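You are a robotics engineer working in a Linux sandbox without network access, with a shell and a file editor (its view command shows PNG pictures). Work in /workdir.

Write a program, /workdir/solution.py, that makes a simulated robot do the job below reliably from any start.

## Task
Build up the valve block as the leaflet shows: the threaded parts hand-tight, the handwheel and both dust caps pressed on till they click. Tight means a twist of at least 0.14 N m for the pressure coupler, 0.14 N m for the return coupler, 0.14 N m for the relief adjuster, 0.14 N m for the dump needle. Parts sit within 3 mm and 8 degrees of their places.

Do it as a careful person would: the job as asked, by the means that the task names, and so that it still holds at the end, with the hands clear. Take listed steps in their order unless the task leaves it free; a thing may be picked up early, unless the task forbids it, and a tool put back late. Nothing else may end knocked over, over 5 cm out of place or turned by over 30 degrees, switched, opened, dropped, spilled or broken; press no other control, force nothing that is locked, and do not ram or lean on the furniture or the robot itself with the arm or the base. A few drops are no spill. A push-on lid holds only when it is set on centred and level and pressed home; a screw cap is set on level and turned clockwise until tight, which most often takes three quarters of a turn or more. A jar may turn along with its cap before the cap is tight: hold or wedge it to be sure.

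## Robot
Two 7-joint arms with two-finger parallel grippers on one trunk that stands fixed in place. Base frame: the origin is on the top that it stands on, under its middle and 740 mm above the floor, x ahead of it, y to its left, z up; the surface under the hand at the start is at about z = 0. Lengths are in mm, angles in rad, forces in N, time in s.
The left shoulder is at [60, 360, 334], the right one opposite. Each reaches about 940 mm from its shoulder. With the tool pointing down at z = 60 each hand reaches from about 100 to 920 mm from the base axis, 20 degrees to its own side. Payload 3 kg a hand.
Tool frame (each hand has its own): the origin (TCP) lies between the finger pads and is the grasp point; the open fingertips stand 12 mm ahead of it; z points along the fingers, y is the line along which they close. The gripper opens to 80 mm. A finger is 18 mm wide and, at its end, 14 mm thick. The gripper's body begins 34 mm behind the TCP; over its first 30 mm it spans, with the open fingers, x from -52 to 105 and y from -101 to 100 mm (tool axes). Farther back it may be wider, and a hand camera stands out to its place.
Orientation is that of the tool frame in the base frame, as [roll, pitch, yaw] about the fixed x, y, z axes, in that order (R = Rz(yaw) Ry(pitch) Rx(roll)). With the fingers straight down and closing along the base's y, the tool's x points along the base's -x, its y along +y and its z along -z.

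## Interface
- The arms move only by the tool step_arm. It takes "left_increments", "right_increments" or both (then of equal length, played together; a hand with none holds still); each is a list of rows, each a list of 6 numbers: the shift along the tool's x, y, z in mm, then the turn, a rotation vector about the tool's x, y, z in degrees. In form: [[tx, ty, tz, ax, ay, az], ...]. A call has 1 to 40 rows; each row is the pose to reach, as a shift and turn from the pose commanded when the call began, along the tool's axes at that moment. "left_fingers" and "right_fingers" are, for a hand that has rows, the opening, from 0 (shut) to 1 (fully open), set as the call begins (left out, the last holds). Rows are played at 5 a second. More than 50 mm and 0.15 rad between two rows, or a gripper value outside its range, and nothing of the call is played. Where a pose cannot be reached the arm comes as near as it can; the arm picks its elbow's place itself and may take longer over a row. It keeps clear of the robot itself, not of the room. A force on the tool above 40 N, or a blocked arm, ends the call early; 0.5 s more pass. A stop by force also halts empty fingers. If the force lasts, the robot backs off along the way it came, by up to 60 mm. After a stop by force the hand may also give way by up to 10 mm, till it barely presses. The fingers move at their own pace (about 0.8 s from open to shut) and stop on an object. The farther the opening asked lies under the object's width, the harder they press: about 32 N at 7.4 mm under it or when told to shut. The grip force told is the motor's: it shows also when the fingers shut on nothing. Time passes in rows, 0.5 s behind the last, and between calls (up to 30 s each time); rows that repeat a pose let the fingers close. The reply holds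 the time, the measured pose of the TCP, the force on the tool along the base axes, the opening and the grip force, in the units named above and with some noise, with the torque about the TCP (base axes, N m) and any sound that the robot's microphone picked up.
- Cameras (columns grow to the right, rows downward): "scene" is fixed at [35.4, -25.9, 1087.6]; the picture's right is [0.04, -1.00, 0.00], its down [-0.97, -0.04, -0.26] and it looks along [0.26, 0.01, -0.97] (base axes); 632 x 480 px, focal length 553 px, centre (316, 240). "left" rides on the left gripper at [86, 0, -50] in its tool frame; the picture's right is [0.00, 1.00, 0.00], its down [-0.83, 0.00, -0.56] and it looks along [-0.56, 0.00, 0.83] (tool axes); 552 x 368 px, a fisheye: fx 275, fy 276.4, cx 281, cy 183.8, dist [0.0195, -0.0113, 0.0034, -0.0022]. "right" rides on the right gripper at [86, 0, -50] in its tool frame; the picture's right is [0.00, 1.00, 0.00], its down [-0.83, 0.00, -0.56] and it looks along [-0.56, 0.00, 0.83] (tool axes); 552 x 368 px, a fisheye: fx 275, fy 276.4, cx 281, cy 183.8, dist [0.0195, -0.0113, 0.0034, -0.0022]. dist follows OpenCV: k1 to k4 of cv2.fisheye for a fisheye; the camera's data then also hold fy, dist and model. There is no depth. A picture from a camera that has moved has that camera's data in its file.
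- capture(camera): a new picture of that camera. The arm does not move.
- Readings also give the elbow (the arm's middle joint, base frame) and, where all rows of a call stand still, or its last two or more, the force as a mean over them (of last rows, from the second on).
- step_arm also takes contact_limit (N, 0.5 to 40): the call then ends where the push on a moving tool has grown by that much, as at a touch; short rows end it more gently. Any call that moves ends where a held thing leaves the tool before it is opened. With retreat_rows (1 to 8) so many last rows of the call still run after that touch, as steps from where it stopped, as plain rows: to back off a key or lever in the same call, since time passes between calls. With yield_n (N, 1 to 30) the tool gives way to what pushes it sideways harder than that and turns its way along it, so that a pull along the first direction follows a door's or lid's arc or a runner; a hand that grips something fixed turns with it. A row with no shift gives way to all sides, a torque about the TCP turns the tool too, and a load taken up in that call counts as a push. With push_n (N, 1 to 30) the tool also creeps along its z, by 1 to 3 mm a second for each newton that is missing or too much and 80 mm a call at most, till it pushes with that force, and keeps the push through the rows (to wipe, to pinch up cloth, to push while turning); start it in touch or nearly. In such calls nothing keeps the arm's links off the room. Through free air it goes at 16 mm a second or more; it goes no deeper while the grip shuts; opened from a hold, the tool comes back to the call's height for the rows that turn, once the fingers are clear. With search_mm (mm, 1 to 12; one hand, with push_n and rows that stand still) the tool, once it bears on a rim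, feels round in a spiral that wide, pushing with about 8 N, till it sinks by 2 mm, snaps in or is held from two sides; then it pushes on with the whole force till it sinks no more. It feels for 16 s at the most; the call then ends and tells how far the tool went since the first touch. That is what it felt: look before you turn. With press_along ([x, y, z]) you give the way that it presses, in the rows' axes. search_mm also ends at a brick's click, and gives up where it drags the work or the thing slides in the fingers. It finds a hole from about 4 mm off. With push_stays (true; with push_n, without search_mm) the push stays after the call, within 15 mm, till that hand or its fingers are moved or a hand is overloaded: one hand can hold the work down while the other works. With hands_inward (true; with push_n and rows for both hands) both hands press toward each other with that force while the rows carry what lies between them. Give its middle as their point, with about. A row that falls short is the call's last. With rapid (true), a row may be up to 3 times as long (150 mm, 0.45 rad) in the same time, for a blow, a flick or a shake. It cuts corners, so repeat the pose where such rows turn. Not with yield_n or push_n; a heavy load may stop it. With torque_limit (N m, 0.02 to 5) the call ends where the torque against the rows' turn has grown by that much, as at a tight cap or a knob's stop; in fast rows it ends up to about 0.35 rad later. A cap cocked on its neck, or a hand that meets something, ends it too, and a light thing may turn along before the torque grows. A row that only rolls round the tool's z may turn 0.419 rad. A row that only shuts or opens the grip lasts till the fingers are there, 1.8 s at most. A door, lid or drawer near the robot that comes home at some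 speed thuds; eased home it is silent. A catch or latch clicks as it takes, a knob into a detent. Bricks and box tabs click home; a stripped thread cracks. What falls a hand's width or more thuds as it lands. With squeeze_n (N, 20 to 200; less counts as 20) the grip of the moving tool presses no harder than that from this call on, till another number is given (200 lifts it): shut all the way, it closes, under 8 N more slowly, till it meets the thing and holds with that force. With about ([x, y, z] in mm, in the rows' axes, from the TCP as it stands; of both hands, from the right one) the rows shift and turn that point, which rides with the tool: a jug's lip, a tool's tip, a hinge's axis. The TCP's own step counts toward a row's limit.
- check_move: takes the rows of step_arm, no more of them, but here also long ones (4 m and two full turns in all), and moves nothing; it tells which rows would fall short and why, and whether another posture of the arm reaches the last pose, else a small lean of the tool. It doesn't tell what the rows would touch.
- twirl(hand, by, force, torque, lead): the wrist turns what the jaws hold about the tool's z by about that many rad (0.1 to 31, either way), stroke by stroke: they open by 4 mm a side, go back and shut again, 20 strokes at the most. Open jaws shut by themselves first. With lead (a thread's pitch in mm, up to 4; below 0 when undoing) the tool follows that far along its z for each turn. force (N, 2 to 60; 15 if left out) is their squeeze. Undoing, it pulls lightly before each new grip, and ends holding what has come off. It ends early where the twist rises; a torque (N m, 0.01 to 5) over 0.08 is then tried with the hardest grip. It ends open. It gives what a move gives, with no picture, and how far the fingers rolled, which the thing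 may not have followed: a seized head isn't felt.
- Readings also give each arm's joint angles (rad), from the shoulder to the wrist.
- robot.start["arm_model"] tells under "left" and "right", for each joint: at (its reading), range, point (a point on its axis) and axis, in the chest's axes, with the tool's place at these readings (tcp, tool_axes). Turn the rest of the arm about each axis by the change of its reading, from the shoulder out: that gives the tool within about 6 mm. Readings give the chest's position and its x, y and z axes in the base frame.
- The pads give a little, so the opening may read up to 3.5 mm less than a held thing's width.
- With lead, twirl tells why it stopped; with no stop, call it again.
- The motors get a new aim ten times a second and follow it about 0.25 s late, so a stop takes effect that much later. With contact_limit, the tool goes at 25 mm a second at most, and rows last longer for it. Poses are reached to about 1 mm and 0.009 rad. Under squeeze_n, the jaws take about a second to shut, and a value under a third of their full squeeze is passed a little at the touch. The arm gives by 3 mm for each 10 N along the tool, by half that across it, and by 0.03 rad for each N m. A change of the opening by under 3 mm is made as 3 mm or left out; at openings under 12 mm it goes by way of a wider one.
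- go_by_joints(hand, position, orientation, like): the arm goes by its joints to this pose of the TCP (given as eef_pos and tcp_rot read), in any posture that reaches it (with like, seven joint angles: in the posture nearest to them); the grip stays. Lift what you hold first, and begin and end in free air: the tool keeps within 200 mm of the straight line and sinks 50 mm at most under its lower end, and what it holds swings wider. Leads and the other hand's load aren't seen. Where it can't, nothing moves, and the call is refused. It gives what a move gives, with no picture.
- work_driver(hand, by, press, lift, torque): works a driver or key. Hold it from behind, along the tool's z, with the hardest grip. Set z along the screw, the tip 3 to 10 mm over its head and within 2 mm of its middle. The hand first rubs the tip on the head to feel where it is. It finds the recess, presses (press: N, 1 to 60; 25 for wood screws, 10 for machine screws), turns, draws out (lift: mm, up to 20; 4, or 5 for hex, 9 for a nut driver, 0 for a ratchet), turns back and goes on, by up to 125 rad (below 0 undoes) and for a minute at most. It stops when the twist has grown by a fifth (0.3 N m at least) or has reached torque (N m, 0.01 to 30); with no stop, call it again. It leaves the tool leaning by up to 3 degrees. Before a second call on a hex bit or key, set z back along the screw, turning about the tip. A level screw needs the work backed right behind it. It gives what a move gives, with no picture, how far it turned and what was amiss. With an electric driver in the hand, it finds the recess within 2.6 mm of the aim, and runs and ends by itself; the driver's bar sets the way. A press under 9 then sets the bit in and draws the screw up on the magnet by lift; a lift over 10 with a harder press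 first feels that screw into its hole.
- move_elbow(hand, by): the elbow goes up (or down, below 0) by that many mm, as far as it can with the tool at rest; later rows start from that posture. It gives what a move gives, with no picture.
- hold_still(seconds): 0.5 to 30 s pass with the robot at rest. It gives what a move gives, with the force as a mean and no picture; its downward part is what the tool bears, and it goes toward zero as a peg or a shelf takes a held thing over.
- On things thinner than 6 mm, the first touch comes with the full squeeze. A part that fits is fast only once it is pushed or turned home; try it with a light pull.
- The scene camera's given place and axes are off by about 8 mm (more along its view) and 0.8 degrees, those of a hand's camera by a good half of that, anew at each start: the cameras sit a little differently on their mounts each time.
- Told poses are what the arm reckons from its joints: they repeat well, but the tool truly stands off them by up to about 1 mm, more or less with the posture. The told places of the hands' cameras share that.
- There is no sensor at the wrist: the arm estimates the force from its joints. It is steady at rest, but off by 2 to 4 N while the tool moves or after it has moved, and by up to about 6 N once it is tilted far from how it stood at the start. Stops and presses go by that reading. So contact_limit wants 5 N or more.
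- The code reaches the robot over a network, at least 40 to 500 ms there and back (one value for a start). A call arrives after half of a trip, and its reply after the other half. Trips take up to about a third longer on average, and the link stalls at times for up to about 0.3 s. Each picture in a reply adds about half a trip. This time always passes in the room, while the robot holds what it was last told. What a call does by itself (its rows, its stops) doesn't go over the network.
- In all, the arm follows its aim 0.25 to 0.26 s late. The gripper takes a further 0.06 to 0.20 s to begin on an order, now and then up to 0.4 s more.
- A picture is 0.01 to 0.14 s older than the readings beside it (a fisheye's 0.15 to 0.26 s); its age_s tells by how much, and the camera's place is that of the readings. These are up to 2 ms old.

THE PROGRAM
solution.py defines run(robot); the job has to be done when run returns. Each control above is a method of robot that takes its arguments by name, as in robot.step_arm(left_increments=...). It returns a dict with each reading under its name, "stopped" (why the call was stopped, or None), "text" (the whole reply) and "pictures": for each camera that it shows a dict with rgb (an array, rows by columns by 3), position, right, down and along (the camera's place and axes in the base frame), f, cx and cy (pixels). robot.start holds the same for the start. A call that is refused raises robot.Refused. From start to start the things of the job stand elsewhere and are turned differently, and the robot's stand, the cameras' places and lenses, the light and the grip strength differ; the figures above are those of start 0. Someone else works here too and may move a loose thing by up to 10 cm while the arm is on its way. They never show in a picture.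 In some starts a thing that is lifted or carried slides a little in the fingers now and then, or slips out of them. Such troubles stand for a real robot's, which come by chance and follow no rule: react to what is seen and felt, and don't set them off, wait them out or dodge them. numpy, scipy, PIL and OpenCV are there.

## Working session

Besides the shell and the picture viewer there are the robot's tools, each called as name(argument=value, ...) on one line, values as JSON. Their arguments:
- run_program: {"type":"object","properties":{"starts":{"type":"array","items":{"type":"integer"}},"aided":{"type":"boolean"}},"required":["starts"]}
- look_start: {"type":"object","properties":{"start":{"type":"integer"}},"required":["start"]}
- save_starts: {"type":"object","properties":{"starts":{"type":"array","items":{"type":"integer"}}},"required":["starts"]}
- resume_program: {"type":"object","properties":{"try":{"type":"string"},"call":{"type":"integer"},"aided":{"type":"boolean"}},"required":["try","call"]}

Start 0 reads:
clock: 0.0
left_eef_pos: [580.2, 213.4, 269.1]
left_tcp_rot: [3.142, 0.0, -3.141]
left_contact_force: [0.0, 0.0, 0.0]
left_moment: [0.0, 0.0, 0.0]
left_width: 80.0
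left_gripper_force: 0.1
left_joint angles: [0.192, 0.051, 0.082, 2.178, -0.005, 0.913, 0.278]
left_elbow: [154.9, 334.8, 645.8]
right_eef_pos: [503.3, -296.6, 366.7]
right_tcp_rot: [-3.141, -0.002, -3.14]
right_contact_force: [0.0, 0.0, 0.0]
right_moment: [0.0, 0.0, 0.0]
right_width: 80.0
right_gripper_force: 0.0
right_joint angles: [0.052, -0.328, 0.082, 2.33, 0.03, 1.14, 0.117]
right_elbow: [36.1, -354.1, 660.0]
chest position: [0.1, -0.2, 333.9]
chest axes: [[1.0, 0.0, 0.0], [0.0, 1.0, 0.0], [0.0, 0.0, 1.0]]
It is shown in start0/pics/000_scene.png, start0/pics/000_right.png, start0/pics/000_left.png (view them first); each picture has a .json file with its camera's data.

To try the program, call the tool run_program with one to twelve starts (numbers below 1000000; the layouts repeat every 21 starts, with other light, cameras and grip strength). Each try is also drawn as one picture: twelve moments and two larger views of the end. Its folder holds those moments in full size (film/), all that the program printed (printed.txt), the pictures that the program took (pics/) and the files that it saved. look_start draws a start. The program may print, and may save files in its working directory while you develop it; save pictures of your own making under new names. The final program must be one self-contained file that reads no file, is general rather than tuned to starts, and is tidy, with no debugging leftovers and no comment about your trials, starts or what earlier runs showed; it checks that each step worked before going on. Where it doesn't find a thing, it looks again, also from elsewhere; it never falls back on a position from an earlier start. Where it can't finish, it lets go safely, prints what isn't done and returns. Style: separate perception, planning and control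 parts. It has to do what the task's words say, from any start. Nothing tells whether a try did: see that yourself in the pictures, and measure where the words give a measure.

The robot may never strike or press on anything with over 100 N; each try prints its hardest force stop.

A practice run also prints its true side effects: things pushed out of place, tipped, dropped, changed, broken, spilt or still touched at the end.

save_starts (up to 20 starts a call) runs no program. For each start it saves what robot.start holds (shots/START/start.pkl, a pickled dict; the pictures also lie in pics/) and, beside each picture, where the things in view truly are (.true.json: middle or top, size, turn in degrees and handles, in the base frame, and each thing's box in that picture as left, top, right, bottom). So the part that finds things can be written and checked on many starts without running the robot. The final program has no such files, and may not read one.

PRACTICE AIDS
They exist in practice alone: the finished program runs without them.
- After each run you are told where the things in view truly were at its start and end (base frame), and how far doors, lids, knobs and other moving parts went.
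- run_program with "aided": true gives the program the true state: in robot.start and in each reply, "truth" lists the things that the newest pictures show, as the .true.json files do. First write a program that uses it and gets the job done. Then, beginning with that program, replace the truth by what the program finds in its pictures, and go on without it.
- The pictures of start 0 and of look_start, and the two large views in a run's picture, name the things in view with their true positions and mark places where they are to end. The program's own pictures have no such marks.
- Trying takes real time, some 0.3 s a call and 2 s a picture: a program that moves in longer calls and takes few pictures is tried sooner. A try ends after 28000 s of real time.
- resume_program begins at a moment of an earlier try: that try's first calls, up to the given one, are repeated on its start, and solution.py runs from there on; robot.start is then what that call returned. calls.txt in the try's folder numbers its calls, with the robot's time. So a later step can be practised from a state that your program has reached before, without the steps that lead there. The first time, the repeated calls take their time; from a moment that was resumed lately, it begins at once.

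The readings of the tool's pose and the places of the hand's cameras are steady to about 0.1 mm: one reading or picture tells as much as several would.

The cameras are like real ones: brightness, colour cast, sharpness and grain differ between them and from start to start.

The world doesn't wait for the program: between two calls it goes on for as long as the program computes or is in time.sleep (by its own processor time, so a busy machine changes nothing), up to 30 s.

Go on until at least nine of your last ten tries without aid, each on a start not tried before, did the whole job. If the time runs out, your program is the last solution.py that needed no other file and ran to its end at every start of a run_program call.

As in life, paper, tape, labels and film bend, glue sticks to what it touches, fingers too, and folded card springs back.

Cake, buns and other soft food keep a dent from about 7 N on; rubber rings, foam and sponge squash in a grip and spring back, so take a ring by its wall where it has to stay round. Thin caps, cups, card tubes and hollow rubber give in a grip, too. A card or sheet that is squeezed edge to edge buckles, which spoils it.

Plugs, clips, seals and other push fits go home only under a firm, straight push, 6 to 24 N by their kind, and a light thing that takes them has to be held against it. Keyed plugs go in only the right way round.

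```bash
cd /workdir; ls -laR . | head -50; cat start0/pics/*.json; nproc; free -g; python3 -c "import cv2, scipy, numpy; print(cv2.__version__, scipy.__version__, numpy.__version__)"; pip list 2>/dev/null
```

```text
.:
total 16
drwxr-xr-x  4 agent agent 4096 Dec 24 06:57 .
drwxr-xr-x 22 root  root  4096 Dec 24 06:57 ..
drwxr-xr-x  2 agent agent 4096 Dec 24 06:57 pics
drwxr-xr-x  3 agent agent 4096 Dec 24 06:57 start0

./pics:
total 8
drwxr-xr-x 2 agent agent 4096 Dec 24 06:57 .
drwxr-xr-x 4 agent agent 4096 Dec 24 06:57 ..

./start0:
total 12
drwxr-xr-x 3 agent agent 4096 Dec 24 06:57 .
drwxr-xr-x 4 agent agent 4096 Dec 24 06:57 ..
drwxr-xr-x 2 agent agent 4096 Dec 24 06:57 pics

./start0/pics:
total 1048
drwxr-xr-x 2 agent agent   4096 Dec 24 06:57 .
drwxr-xr-x 3 agent agent   4096 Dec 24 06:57 ..
-rw-r--r-- 1 agent agent    270 Jan  1  1970 000_left.json
-rw-r--r-- 1 agent agent 259382 Jan  1  1970 000_left.png
-rw-r--r-- 1 agent agent    270 Jan  1  1970 000_right.json
-rw-r--r-- 1 agent agent 327808 Jan  1  1970 000_right.png
-rw-r--r-- 1 agent agent    194 Jan  1  1970 000_scene.json
-rw-r--r-- 1 agent agent 454909 Jan  1  1970 000_scene.png
{"position": [493.0, 213.7, 320.0], "right": [0.0011, 1.0, 0.0006], "down": [0.8274, -0.0014, 0.5617], "along": [0.5617, -0.0001, -0.8274], "f": 275.0, "cx": 281.0, "cy": 183.8, "fy": 276.4, "dist": [0.0195, -0.0113, 0.0034, -0.0022], "model": "fisheye", "age_s": 0.209}{"position": [417.7, -296.3, 417.8], "right": [-0.0007, 1.0, 0.0005], "down": [0.8279, 0.0002, 0.5608], "along": [0.5608, 0.0008, -0.8279], "f": 275.0, "cx": 281.0, "cy": 183.8, "fy": 276.4, "dist": [0.0195, -0.0113, 0.0034, -0.0022], "model": "fisheye", "age_s": 0.189}{"position": [35.4, -25.9, 1087.6], "right": [0.0374, -0.9993, 0.0], "down": [-0.9654, -0.0362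, -0.2582], "along": [0.258, 0.0097, -0.9661], "f": 553.4, "cx": 316.0, "cy": 240.0, "age_s": 0.088}2
               total        used        free      shared  buff/cache   available
Mem:               3           0           3           0           0           3
Swap:              0           0           0
4.12.0 1.16.1 2.3.5
```

View /workdir/start0/pics/000_scene.png

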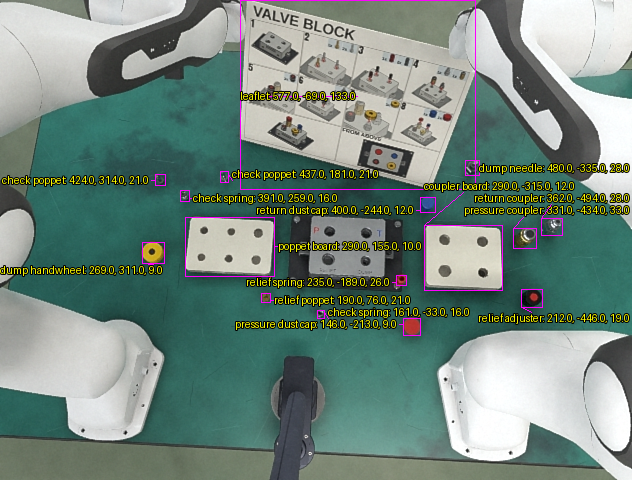

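View /workdir/start0/pics/000_left.png

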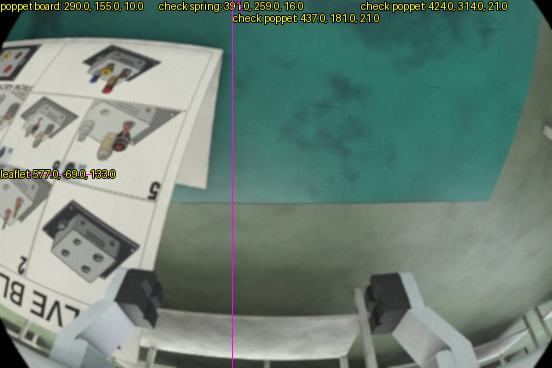

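View /workdir/start0/pics/000_right.png

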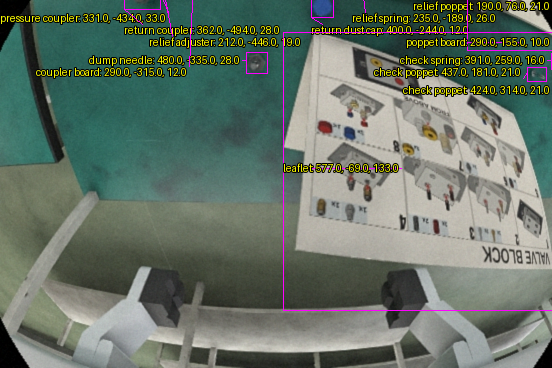

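save_starts(starts=[0,1,2,3,4,5,6,7,8,9,10,11,12,13,14,15,16,17,18,19])

```text
shots/0: start.pkl, pics/000_scene.true.json, pics/000_right.true.json, pics/000_left.true.json
shots/1: start.pkl, pics/000_scene.true.json, pics/000_right.true.json, pics/000_left.true.json
shots/2: start.pkl, pics/000_scene.true.json, pics/000_right.true.json, pics/000_left.true.json
shots/3: start.pkl, pics/000_scene.true.json, pics/000_right.true.json, pics/000_left.true.json
shots/4: start.pkl, pics/000_scene.true.json, pics/000_right.true.json, pics/000_left.true.json
shots/5: start.pkl, pics/000_scene.true.json, pics/000_right.true.json, pics/000_left.true.json
shots/6: start.pkl, pics/000_scene.true.json, pics/000_right.true.json, pics/000_left.true.json
shots/7: start.pkl, pics/000_scene.true.json, pics/000_right.true.json, pics/000_left.true.json
shots/8: start.pkl, pics/000_scene.true.json, pics/000_right.true.json, pics/000_left.true.json
shots/9: start.pkl, pics/000_scene.true.json, pics/000_right.true.json, pics/000_left.true.json
shots/10: start.pkl, pics/000_scene.true.json, pics/000_right.true.json, pics/000_left.true.json
shots/11: start.pkl, pics/000_scene.true.json, pics/000_right.true.json, pics/000_left.true.json
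shots/12: start.pkl, pics/000_scene.true.json, pics/000_right.true.json, pics/000_left.true.json
shots/13: start.pkl, pics/000_scene.true.json, pics/000_right.true.json, pics/000_left.true.json
shots/14: start.pkl, pics/000_scene.true.json, pics/000_right.true.json, pics/000_left.true.json
shots/15: start.pkl, pics/000_scene.true.json, pics/000_right.true.json, pics/000_left.true.json
shots/16: start.pkl, pics/000_scene.true.json, pics/000_right.true.json, pics/000_left.true.json
shots/17: start.pkl, pics/000_scene.true.json, pics/000_right.true.json, pics/000_left.true.json
shots/18: start.pkl, pics/000_scene.true.json, pics/000_right.true.json, pics/000_left.true.json
shots/19: start.pkl, pics/000_scene.true.json, pics/000_right.true.json, pics/000_left.true.json
```

```bash
cd /workdir; ls -R shots | head -40; ls pics | head; cat shots/0/pics/*scene.true.json
```

```text
shots:
0
1
10
11
12
13
14
15
16
17
18
19
2
3
4
5
6
7
8
9

shots/0:
pics
start.pkl

shots/0/pics:
000_left.json
000_left.png
000_left.true.json
000_right.json
000_right.png
000_right.true.json
000_scene.json
000_scene.png
000_scene.true.json

shots/1:
pics
start.pkl
{"time_s": 0.0, "things": [{"name": "check poppet", "centre": [424.0, 314.0, 21.0], "size": [14.0, 14.0, 42.0], "yaw": -2.0, "tilt": 0, "foot_top_z": [0.0, 42.0], "box": [155, 174, 165, 185]}, {"name": "check spring", "centre": [391.0, 259.0, 16.0], "size": [14.0, 14.0, 32.0], "yaw": 79.0, "tilt": 0, "foot_top_z": [0.0, 32.0], "box": [180, 190, 189, 201]}, {"name": "check poppet", "centre": [437.0, 181.0, 21.0], "size": [14.0, 14.0, 42.0], "yaw": 113.0, "tilt": 0, "foot_top_z": [0.0, 42.0], "box": [220, 171, 228, 182]}, {"name": "check spring", "centre": [161.0, -33.0, 16.0], "size": [14.0, 14.0, 32.0], "yaw": -72.0, "tilt": 0, "foot_top_z":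 [0.0, 32.0], "box": [317, 310, 324, 318]}, {"name": "relief poppet", "centre": [190.0, 76.0, 21.0], "size": [17.0, 17.0, 42.0], "yaw": 13.0, "tilt": 0, "foot_top_z": [0.0, 42.0], "box": [261, 293, 270, 302]}, {"name": "relief spring", "centre": [235.0, -189.0, 26.0], "size": [17.0, 17.0, 32.0], "yaw": 8.0, "tilt": 0, "foot_top_z": [10.0, 42.0], "box": [396, 275, 406, 285]}, {"name": "pressure coupler", "centre": [331.0, -434.0, 33.0], "size": [30.0, 31.0, 66.0], "yaw": -158.0, "tilt": 0, "foot_top_z": [0.0, 66.0], "box": [513, 228, 536, 248]}, {"name": "return coupler", "centre": [362.0, -494.0, 28.0], "size": [27.0, 31.0, 56.0], "yaw": 168.0, "tilt": 0, "foot_top_z": [0.0, 56.0], "box": [541, 218, 562, 235]}, {"name": "relief adjuster", "centre": [212.0, -446.0, 19.0], "size": [32.0, 32.0, 38.0], "yaw": 11.0, "tilt": 0, "foot_top_z": [0.0, 38.0], "box": [521, 289, 542, 307]}, {"name": "dump needle", "centre": [480.0, -335.0, 28.0], "size": [24.0, 28.0, 56.0], "yaw": -171.0, "tilt": 0, "foot_top_z": [0.0, 56.0], "box": [465, 160, 479, 175]}, {"name": "pressure dust cap", "centre": [146.0, -213.0, 9.0], "size": [30.0, 30.0, 18.0], "yaw": 122.0, "tilt": 0, "foot_top_z": [0.0, 18.0], "box": [403, 318, 420, 335]}, {"name": "return dust cap", "centre": [400.0, -244.0, 12.0], "size": [25.0, 25.0, 23.0], "yaw": -155.0, "tilt": 0, "foot_top_z": [0.0, 23.0], "box": [420, 197, 435, 212]}, {"name": "dump handwheel", "centre": [269.0, 311.0, 9.0], "size": [40.0, 40.0, 17.0], "yaw": -121.0, "tilt": 0, "foot_top_z": [0.0, 17.0], "box": [142, 242, 164, 263]}, {"name": "leaflet", "centre": [577.0, -69.0, 133.0], "size": [420.0, 193.0, 265.0], "yaw": -103.0, "tilt": 0, "foot_top_z": [0.0, 265.0], "box": [240, 0, 475, 189]}, {"name": "poppet board", "centre": [290.0, 155.0, 10.0], "size":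 [170.0, 110.0, 20.0], "yaw": -90.0, "tilt": 0, "foot_top_z": [0.0, 20.0], "box": [185, 217, 274, 276]}, {"name": "coupler board", "centre": [290.0, -315.0, 12.0], "size": [150.0, 124.0, 24.0], "yaw": -90.0, "tilt": 0, "foot_top_z": [0.0, 24.0], "box": [424, 225, 502, 290]}]}
```

```bash
cd /workdir; mkdir -p v; cat > show.py <<'E'
import json,sys,pickle
for s in range(20):
    t=json.load(open(f'shots/{s}/pics/000_scene.true.json'))['things']
    d=pickle.load(open(f'shots/{s}/start.pkl','rb'))
    print(s, d['left_eef_pos'], d['right_eef_pos'], d['pictures']['scene']['position'],d['pictures']['scene']['f'])
    print('   ', '; '.join(f"{x['name']} {[int(a) for a in x['centre']]}"+(f" y{x['yaw']:.0f}" if x['name'] in('leaflet','poppet board','coupler board') else '')+(f" T{x['tilt']}" if x['tilt'] else '') for x in t))
print(d.keys()); print(d['text']); print(d['arm_model'])
E
python3 show.py
python3 -c "
import cv2,numpy as np
ims=[cv2.imread(f'shots/{s}/pics/000_scene.png') for s in range(20)]
for k in range(0,20,6):
    g=ims[k:k+6]
    while len(g)<6: g.append(g[0]*0)
    cv2.imwrite(f'v/sc{k}.png',np.vstack([np.hstack(g[:3]),np.hstack(g[3:])]))
cv2.imwrite('v/s0.png',cv2.resize(ims[0],None,fx=3,fy=3,interpolation=cv2.INTER_CUBIC))
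"
```

```text
0 [580.2, 213.4, 269.1] [503.3, -296.6, 366.7] [  35.4  -25.9 1087.6] 553.4
    check poppet [424, 314, 21]; check spring [391, 259, 16]; check poppet [437, 181, 21]; check spring [161, -33, 16]; relief poppet [190, 76, 21]; relief spring [235, -189, 26]; pressure coupler [331, -434, 33]; return coupler [362, -494, 28]; relief adjuster [212, -446, 19]; dump needle [480, -335, 28]; pressure dust cap [146, -213, 9]; return dust cap [400, -244, 12]; dump handwheel [269, 311, 9]; leaflet [577, -69, 133] y-103; poppet board [290, 155, 10] y-90; coupler board [290, -315, 12] y-90
1 [495.7, 272.5, 354.5] [565.6, -255.2, 322.9] [ -30.7   38.7 1067.7] 527.3
    check poppet [128, 115, 21]; check spring [264, 50, 26]; check poppet [361, -67, 31]; check spring [423, 80, 16]; relief poppet [107, -31, 21]; relief spring [195, 88, 8] T90; pressure coupler [158, 24, 33]; return coupler [400, -24, 28]; relief adjuster [324, -448, 19]; dump needle [510, -371, 28]; pressure dust cap [75, -95, 9]; return dust cap [176, -231, 12]; dump handwheel [445, 297, 9]; leaflet [580, -86, 133] y-96; poppet board [290, 205, 10] y-90; coupler board [290, -265, 12] y-90
2 [444.1, 504.1, 344.0] [485.1, 1.9, 325.5] [ -85.2  -60.9 1091. ] 437.8
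    check poppet [161, 189, 21]; check spring [382, 403, 16]; check poppet [174, 70, 21]; check spring [278, 505, 16]; relief poppet [326, 480, 21]; relief spring [381, 312, 16]; pressure coupler [328, -244, 33]; return coupler [228, -323, 28]; relief adjuster [394, 217, 19]; dump needle [108, -59, 28]; pressure dust cap [506, -195, 9]; return dust cap [140, -165, 12]; dump handwheel [438, 460, 9]; leaflet [546, 96, 133] y-88; coupler board [290, -115, 12] y-90; poppet board [290, 355, 10] y-90
3 [649.5, 37.9, 345.3] [452.6, -496.6, 314.1] [  53.7 -186.  1091.1] 517.4
    check poppet [284, 235, 21]; check spring [294, 183, 16]; check poppet [335, 217, 21]; check spring [131, 2, 16]; relief poppet [234, 233, 21]; relief spring [184, 37, 16]; pressure coupler [150, -224, 33]; return coupler [192, -439, 28]; relief adjuster [158, -101, 19]; dump needle [189, -540, 28]; pressure dust cap [245, -594, 9]; return dust cap [418, -401, 12]; dump handwheel [418, 40, 9]; leaflet [584, -285, 133] y-91; coupler board [290, -415, 12] y-90
4 [577.5, 181.7, 363.3] [489.2, -183.7, 302.4] [  86.4 -755.4  780.6] 491.1
    check poppet [383, 320, 21]; check poppet [175, -181, 21]; check spring [456, 175, 16]; relief spring [268, 343, 16]; pressure coupler [415, 3, 33]; return coupler [309, -193, 38]; relief adjuster [250, -184, 29]; dump needle [343, -478, 28]; pressure dust cap [412, -60, 9]; return dust cap [240, -440, 12]; leaflet [584, -138, 133] y-84; coupler board [290, -315, 12] y-90
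5 [411.4, 504.9, 357.8] [555.6, 68.7, 312.8] [ -64.1    3.4 1100.6] 430.6
    check poppet [416, 322, 21]; check spring [226, 599, 16]; check poppet [398, 250, 21]; check spring [425, 477, 16]; relief poppet [310, 642, 21]; relief spring [198, 366, 16]; pressure coupler [254, 121, 43]; return coupler [325, -217, 28]; relief adjuster [391, -191, 19]; dump needle [126, -173, 28]; pressure dust cap [109, 173, 9]; return dust cap [437, 16, 12]; dump handwheel [231, 663, 9]; leaflet [593, 297, 133] y-88; poppet board [290, 455, 10] y-90; coupler board [290, -15, 12] y-90
6 [511.0, 229.5, 297.5] [542.4, -286.1, 282.0] [-99.4  -6.6 878.4] 255.6
    check poppet [355, 130, 31]; relief poppet [401, 205, 21]; relief spring [285, 373, 16]; pressure coupler [393, -103, 33]; return coupler [412, 39, 28]; relief adjuster [409, -355, 19]; dump needle [111, -199, 28]; pressure dust cap [435, -338, 9]; dump handwheel [84, 178, 9]; leaflet [562, 56, 133] y-94; poppet board [290, 255, 10] y-90; coupler board [290, -215, 12] y-90
7 [552.3, 87.2, 318.1] [441.0, -303.1, 325.2] [ -18.9  -87.7 1034.4] 577.4
    check poppet [418, 185, 21]; check spring [400, 114, 16]; check poppet [409, 9, 21]; check spring [409, -37, 16]; relief poppet [160, 49, 21]; relief spring [172, 95, 16]; pressure coupler [148, -210, 33]; return coupler [173, -104, 28]; relief adjuster [169, -287, 19]; dump needle [273, -388, 28]; pressure dust cap [418, -341, 9]; return dust cap [326, -364, 12]; dump handwheel [40, 187, 9]; leaflet [563, 77, 133] y-96; coupler board [290, -215, 12] y-90; poppet board [290, 255, 10] y-90
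8 [405.1, 414.3, 369.7] [649.0, -113.0, 304.5] [   5.4   53.2 1121.8] 603.2
    check poppet [363, 98, 31]; check spring [194, 298, 16]; check poppet [395, 62, 21]; check spring [135, 31, 16]; relief poppet [115, 219, 21]; relief spring [471, 361, 16]; pressure coupler [417, -46, 33]; return coupler [423, -101, 13] T97; relief adjuster [144, -120, 19]; dump needle [180, 32, 28]; pressure dust cap [400, -473, 9]; return dust cap [383, -141, 12]; dump handwheel [293, 431, 9]; leaflet [552, 37, 133] y-91; poppet board [290, 255, 10] y-90
9 [577.5, -54.8, 314.3] [68.5, -779.5, 298.4] [ -374.  -1071.2   663.4] 655.3
    check poppet [60, -81, 21]; check spring [336, -88, 16]; check poppet [54, -148, 21]; check spring [376, -271, 16]; relief poppet [340, -353, 21]; relief spring [407, -181, 16]; return coupler [105, -606, 28]; relief adjuster [274, -669, 19]; dump needle [50, -580, 28]; pressure dust cap [206, -618, 9]; return dust cap [413, -535, 12]; leaflet [553, -255, 133] y-97
10 [570.1, 229.4, 286.0] [501.5, -218.5, 270.6] [-3.0000e-01  1.2950e+02  1.1032e+03] 659.4
    check poppet [360, 190, 21]; check spring [419, 36, 16]; check poppet [77, 35, 21]; check spring [381, 1, 16]; relief poppet [459, -130, 7] T98; relief spring [359, -229, 26]; pressure coupler [357, -95, 43]; return coupler [419, -186, 13] T97; relief adjuster [258, -596, 19]; dump needle [116, -118, 28]; pressure dust cap [166, -529, 9]; return dust cap [424, -337, 12]; dump handwheel [212, 236, 9]; leaflet [576, -75, 133] y-86; coupler board [290, -415, 12] y-90; poppet board [290, 55, 10] y-90
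11 [480.7, 469.4, 298.1] [636.7, -57.4, 300.0] [  25.3  111.5 1098.3] 588.7
    check poppet [247, 387, 21]; check spring [264, 126, 26]; check poppet [355, 67, 31]; check spring [185, 198, 16]; relief poppet [66, 115, 21]; relief spring [176, 242, 16]; pressure coupler [193, -80, 33]; return coupler [400, 50, 28]; relief adjuster [179, 33, 19]; dump needle [243, -348, 28]; pressure dust cap [57, -85, 9]; return dust cap [376, -424, 12]; dump handwheel [393, 289, 9]; leaflet [565, 71, 133] y-89; poppet board [290, 255, 10] y-90
12 [605.6, 3.9, 302.9] [493.6, -455.8, 266.6] [ -664.9 -1200.4  1154.1] 659.4
    check poppet [111, -153, 21]; check spring [379, 334, 16]; check poppet [135, -78, 21]; check spring [185, 229, 16]; relief poppet [330, 247, 21]; relief spring [75, -57, 16]; pressure coupler [424, -207, 15] T90; return coupler [404, -337, 28]; dump needle [273, -495, 28]; pressure dust cap [175, -527, 9]; return dust cap [328, -570, 12]; dump handwheel [389, 23, 9]; leaflet [565, -79, 133] y-93; coupler board [290, -365, 12] y-90; poppet board [290, 105, 10] y-90
13 [599.9, -82.5, 297.2] [384.5, -551.2, 310.1] [ -465.3 -1193.4  1371.8] 659.4
    check poppet [384, -45, 21]; check spring [332, -122, 7] T90; check poppet [135, -211, 21]; check spring [337, -177, 16]; relief poppet [116, 156, 21]; relief spring [106, 36, 16]; pressure coupler [318, -567, 33]; return coupler [368, -352, 28]; relief adjuster [136, -646, 19]; dump needle [337, -676, 28]; pressure dust cap [16, -504, 9]; return dust cap [126, -464, 12]; dump handwheel [21, -98, 9]; leaflet [528, -151, 133] y-91; coupler board [240, -465, 12] y-90
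14 [552.5, 91.2, 332.7] [543.9, -348.5, 346.1] [ -21.3  -73.5 1080.8] 567.9
    check poppet [230, 282, 21]; check spring [328, 321, 16]; check poppet [429, 114, 21]; check spring [461, 202, 16]; relief poppet [177, -46, 7] T98; relief spring [138, -66, 16]; pressure coupler [258, -445, 33]; return coupler [168, -284, 28]; relief adjuster [222, -171, 29]; dump needle [326, -452, 28]; pressure dust cap [382, -459, 9]; dump handwheel [79, 137, 9]; leaflet [578, -206, 133] y-76; poppet board [290, 155, 10] y-90; coupler board [290, -315, 12] y-90
15 [562.3, -2.0, 289.6] [388.5, -571.9, 295.5] [  40.6  -67.2 1070.9] 659.4
    check poppet [383, 13, 21]; check spring [403, -60, 16]; check poppet [405, -170, 21]; check spring [319, -65, 26]; relief poppet [414, -21, 21]; relief spring [426, 108, 16]; pressure coupler [256, -545, 33]; return coupler [150, -190, 13] T97; relief adjuster [408, -290, 19]; dump needle [202, -608, 28]; pressure dust cap [174, -280, 9]; return dust cap [396, -376, 12]; dump handwheel [381, 199, 9]; leaflet [586, -145, 133] y-102; coupler board [290, -415, 12] y-90; poppet board [290, 55, 10] y-90
16 [539.6, 156.8, 283.4] [494.2, -262.5, 290.5] [ -17.    13.8 1108.8] 615.7
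    check poppet [401, 44, 21]; check spring [432, 193, 16]; check poppet [196, 42, 21]; check spring [180, -42, 16]; relief poppet [407, -35, 21]; relief spring [322, -188, 26]; pressure coupler [153, -159, 33]; return coupler [313, -495, 28]; relief adjuster [415, -359, 19]; dump needle [174, -271, 28]; pressure dust cap [184, -352, 9]; return dust cap [200, -435, 12]; dump handwheel [292, 403, 9]; leaflet [552, -82, 133] y-92; coupler board [290, -315, 12] y-90; poppet board [290, 155, 10] y-90
17 [520.7, 385.5, 281.1] [601.2, -139.5, 266.0] [ -49.7  110.4 1115.5] 552.0
    check poppet [296, 318, 21]; check spring [166, -143, 16]; check poppet [428, 51, 21]; check spring [176, 256, 16]; relief poppet [138, 78, 21]; relief spring [193, 295, 16]; pressure coupler [391, -1, 33]; return coupler [413, -377, 28]; relief adjuster [419, -286, 19]; dump needle [96, -193, 28]; pressure dust cap [385, -463, 9]; dump handwheel [95, -26, 9]; leaflet [575, -121, 133] y-84; poppet board [290, 155, 10] y-90; coupler board [290, -315, 12] y-90
18 [502.5, 301.5, 348.6] [592.0, -209.6, 277.2] [  10.2  138.8 1105.3] 649.9
    check poppet [298, 436, 21]; check spring [132, 214, 16]; check poppet [356, 21, 31]; check spring [144, -33, 16]; relief poppet [175, 154, 21]; relief spring [348, 131, 26]; pressure coupler [419, -153, 33]; return coupler [330, -377, 28]; relief adjuster [207, -369, 19]; dump needle [259, -423, 28]; pressure dust cap [124, -187, 9]; return dust cap [425, -84, 12]; dump handwheel [390, 293, 9]; leaflet [597, 74, 133] y-81; coupler board [290, -215, 12] y-90; poppet board [290, 255, 10] y-90
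19 [608.9, -53.6, 289.3] [331.4, -395.2, 307.6] [-188.3 -208.  1384.9] 659.4
    check poppet [168, 56, 21]; check spring [263, 222, 16]; check poppet [437, -16, 21]; check spring [183, 133, 16]; relief poppet [361, -232, 31]; relief spring [375, 5, 16]; pressure coupler [397, -494, 33]; return coupler [398, -592, 28]; relief adjuster [294, -314, 16] T90; dump needle [124, -157, 28]; pressure dust cap [181, -247, 9]; return dust cap [427, -419, 12]; dump handwheel [160, -44, 9]; leaflet [606, -162, 133] y-81; coupler board [290, -415, 12] y-90; poppet board [290, 55, 10] y-90
dict_keys(['stopped', 'text', 'clock', 'left_eef_pos', 'left_tcp_rot', 'left_contact_force', 'left_moment', 'left_width', 'left_gripper_force', 'left_joint angles', 'left_elbow', 'right_eef_pos', 'right_tcp_rot', 'right_contact_force', 'right_moment', 'right_width', 'right_gripper_force', 'right_joint angles', 'right_elbow', 'chest position', 'chest axes', 'pictures', 'arm_model'])
clock: 0.0
left_eef_pos: [608.9, -53.6, 289.3]
left_tcp_rot: [3.141, 0.0, -3.141]
left_contact_force: [0.0, 0.0, 0.0]
left_moment: [0.0, 0.0, 0.0]
left_width: 80.1
left_gripper_force: 0.1
left_joint angles: [0.583, 0.468, 0.077, 1.529, -0.038, 1.148, 0.668]
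left_elbow: [237.1, 236.0, 579.0]
right_eef_pos: [331.4, -395.2, 307.6]
right_tcp_rot: [-3.142, -0.002, -3.142]
right_contact_force: [0.0, 0.0, 0.0]
right_moment: [0.0, 0.0, 0.0]
right_width: 80.1
right_gripper_force: 0.2
right_joint angles: [0.105, -0.93, -0.227, 2.889, -0.195, 1.178, 0.044]
right_elbow: [-142.1, -400.1, 587.0]
chest position: [-0.0, -0.1, 334.1]
chest axes: [[1.0, 0.0, 0.0], [0.0, 1.0, 0.0], [0.0, 0.0, 1.0]]
{'left': {'at': [0.58346, 0.46705, 0.07662, 1.52908, -0.0377, 1.1479, 0.66794], 'range': [[-2.86234, 2.86234], [-1.72788, 1.72788], [-2.86234, 2.86234], [0.10472, 3.03687], [-2.86234, 2.86234], [-0.57596, 3.12414], [-3.64774, 2.07694]], 'point': [[60.0, 360.0, 0.0], [60.0, 360.0, 0.0], [178.7, 281.6, 282.2], [236.5, 235.9, 245.2], [540.0, 0.7, 162.4], [540.0, 0.7, 162.4], [609.0, -53.7, 55.3]], 'axis': [[0.0, 0.0, -1.0], [0.5509, 0.8346, 0.0], [-0.3757, 0.248, -0.8929], [0.6063, 0.7945, -0.0345], [-0.7159, 0.5642, 0.4113], [0.619, 0.7854, 0.0], [0.0007, -0.0006, 1.0]], 'slides': [False, False, False, False, False, False, False], 'tcp': [609.0, -53.7, -44.7], 'tool_axes': [[-1.0, -0.0005, 0.0007], [-0.0005, 1.0, 0.0006], [-0.0007, 0.0006, -1.0]]}, 'right': {'at': [0.10437, -0.93026, -0.22672, 2.88922, -0.196, 1.17792, 0.04346], 'range': [[-2.86234, 2.86234], [-1.72788, 1.72788], [-2.86234, 2.86234], [0.10472, 3.03687], [-2.86234, 2.86234], [-0.57596, 3.12414], [-3.64774, 2.07694]], 'point': [[60.0, -360.0, 0.0], [60.0, -360.0, 0.0], [-192.0, -386.4, 188.9], [-142.3, -399.8, 253.3], [243.7, -399.1, 180.7], [243.7, -399.1, 180.7], [331.5, -395.2, 73.7]], 'axis': [[0.0, 0.0, 1.0], [-0.1043, 0.9946, 0.0], [-0.7974, -0.0836, 0.5976], [0.032, 0.9831, 0.1802], [0.9226, 0.0403, -0.3836], [-0.0435, 0.9991, 0.0003], [-0.0009, 0.0003, -1.0]], 'slides': [False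, False, False, False, False, False, False], 'tcp': [331.5, -395.2, -26.3], 'tool_axes': [[-1.0, 0.0, 0.0009], [0.0, 1.0, 0.0003], [-0.0009, 0.0003, -1.0]]}}
```

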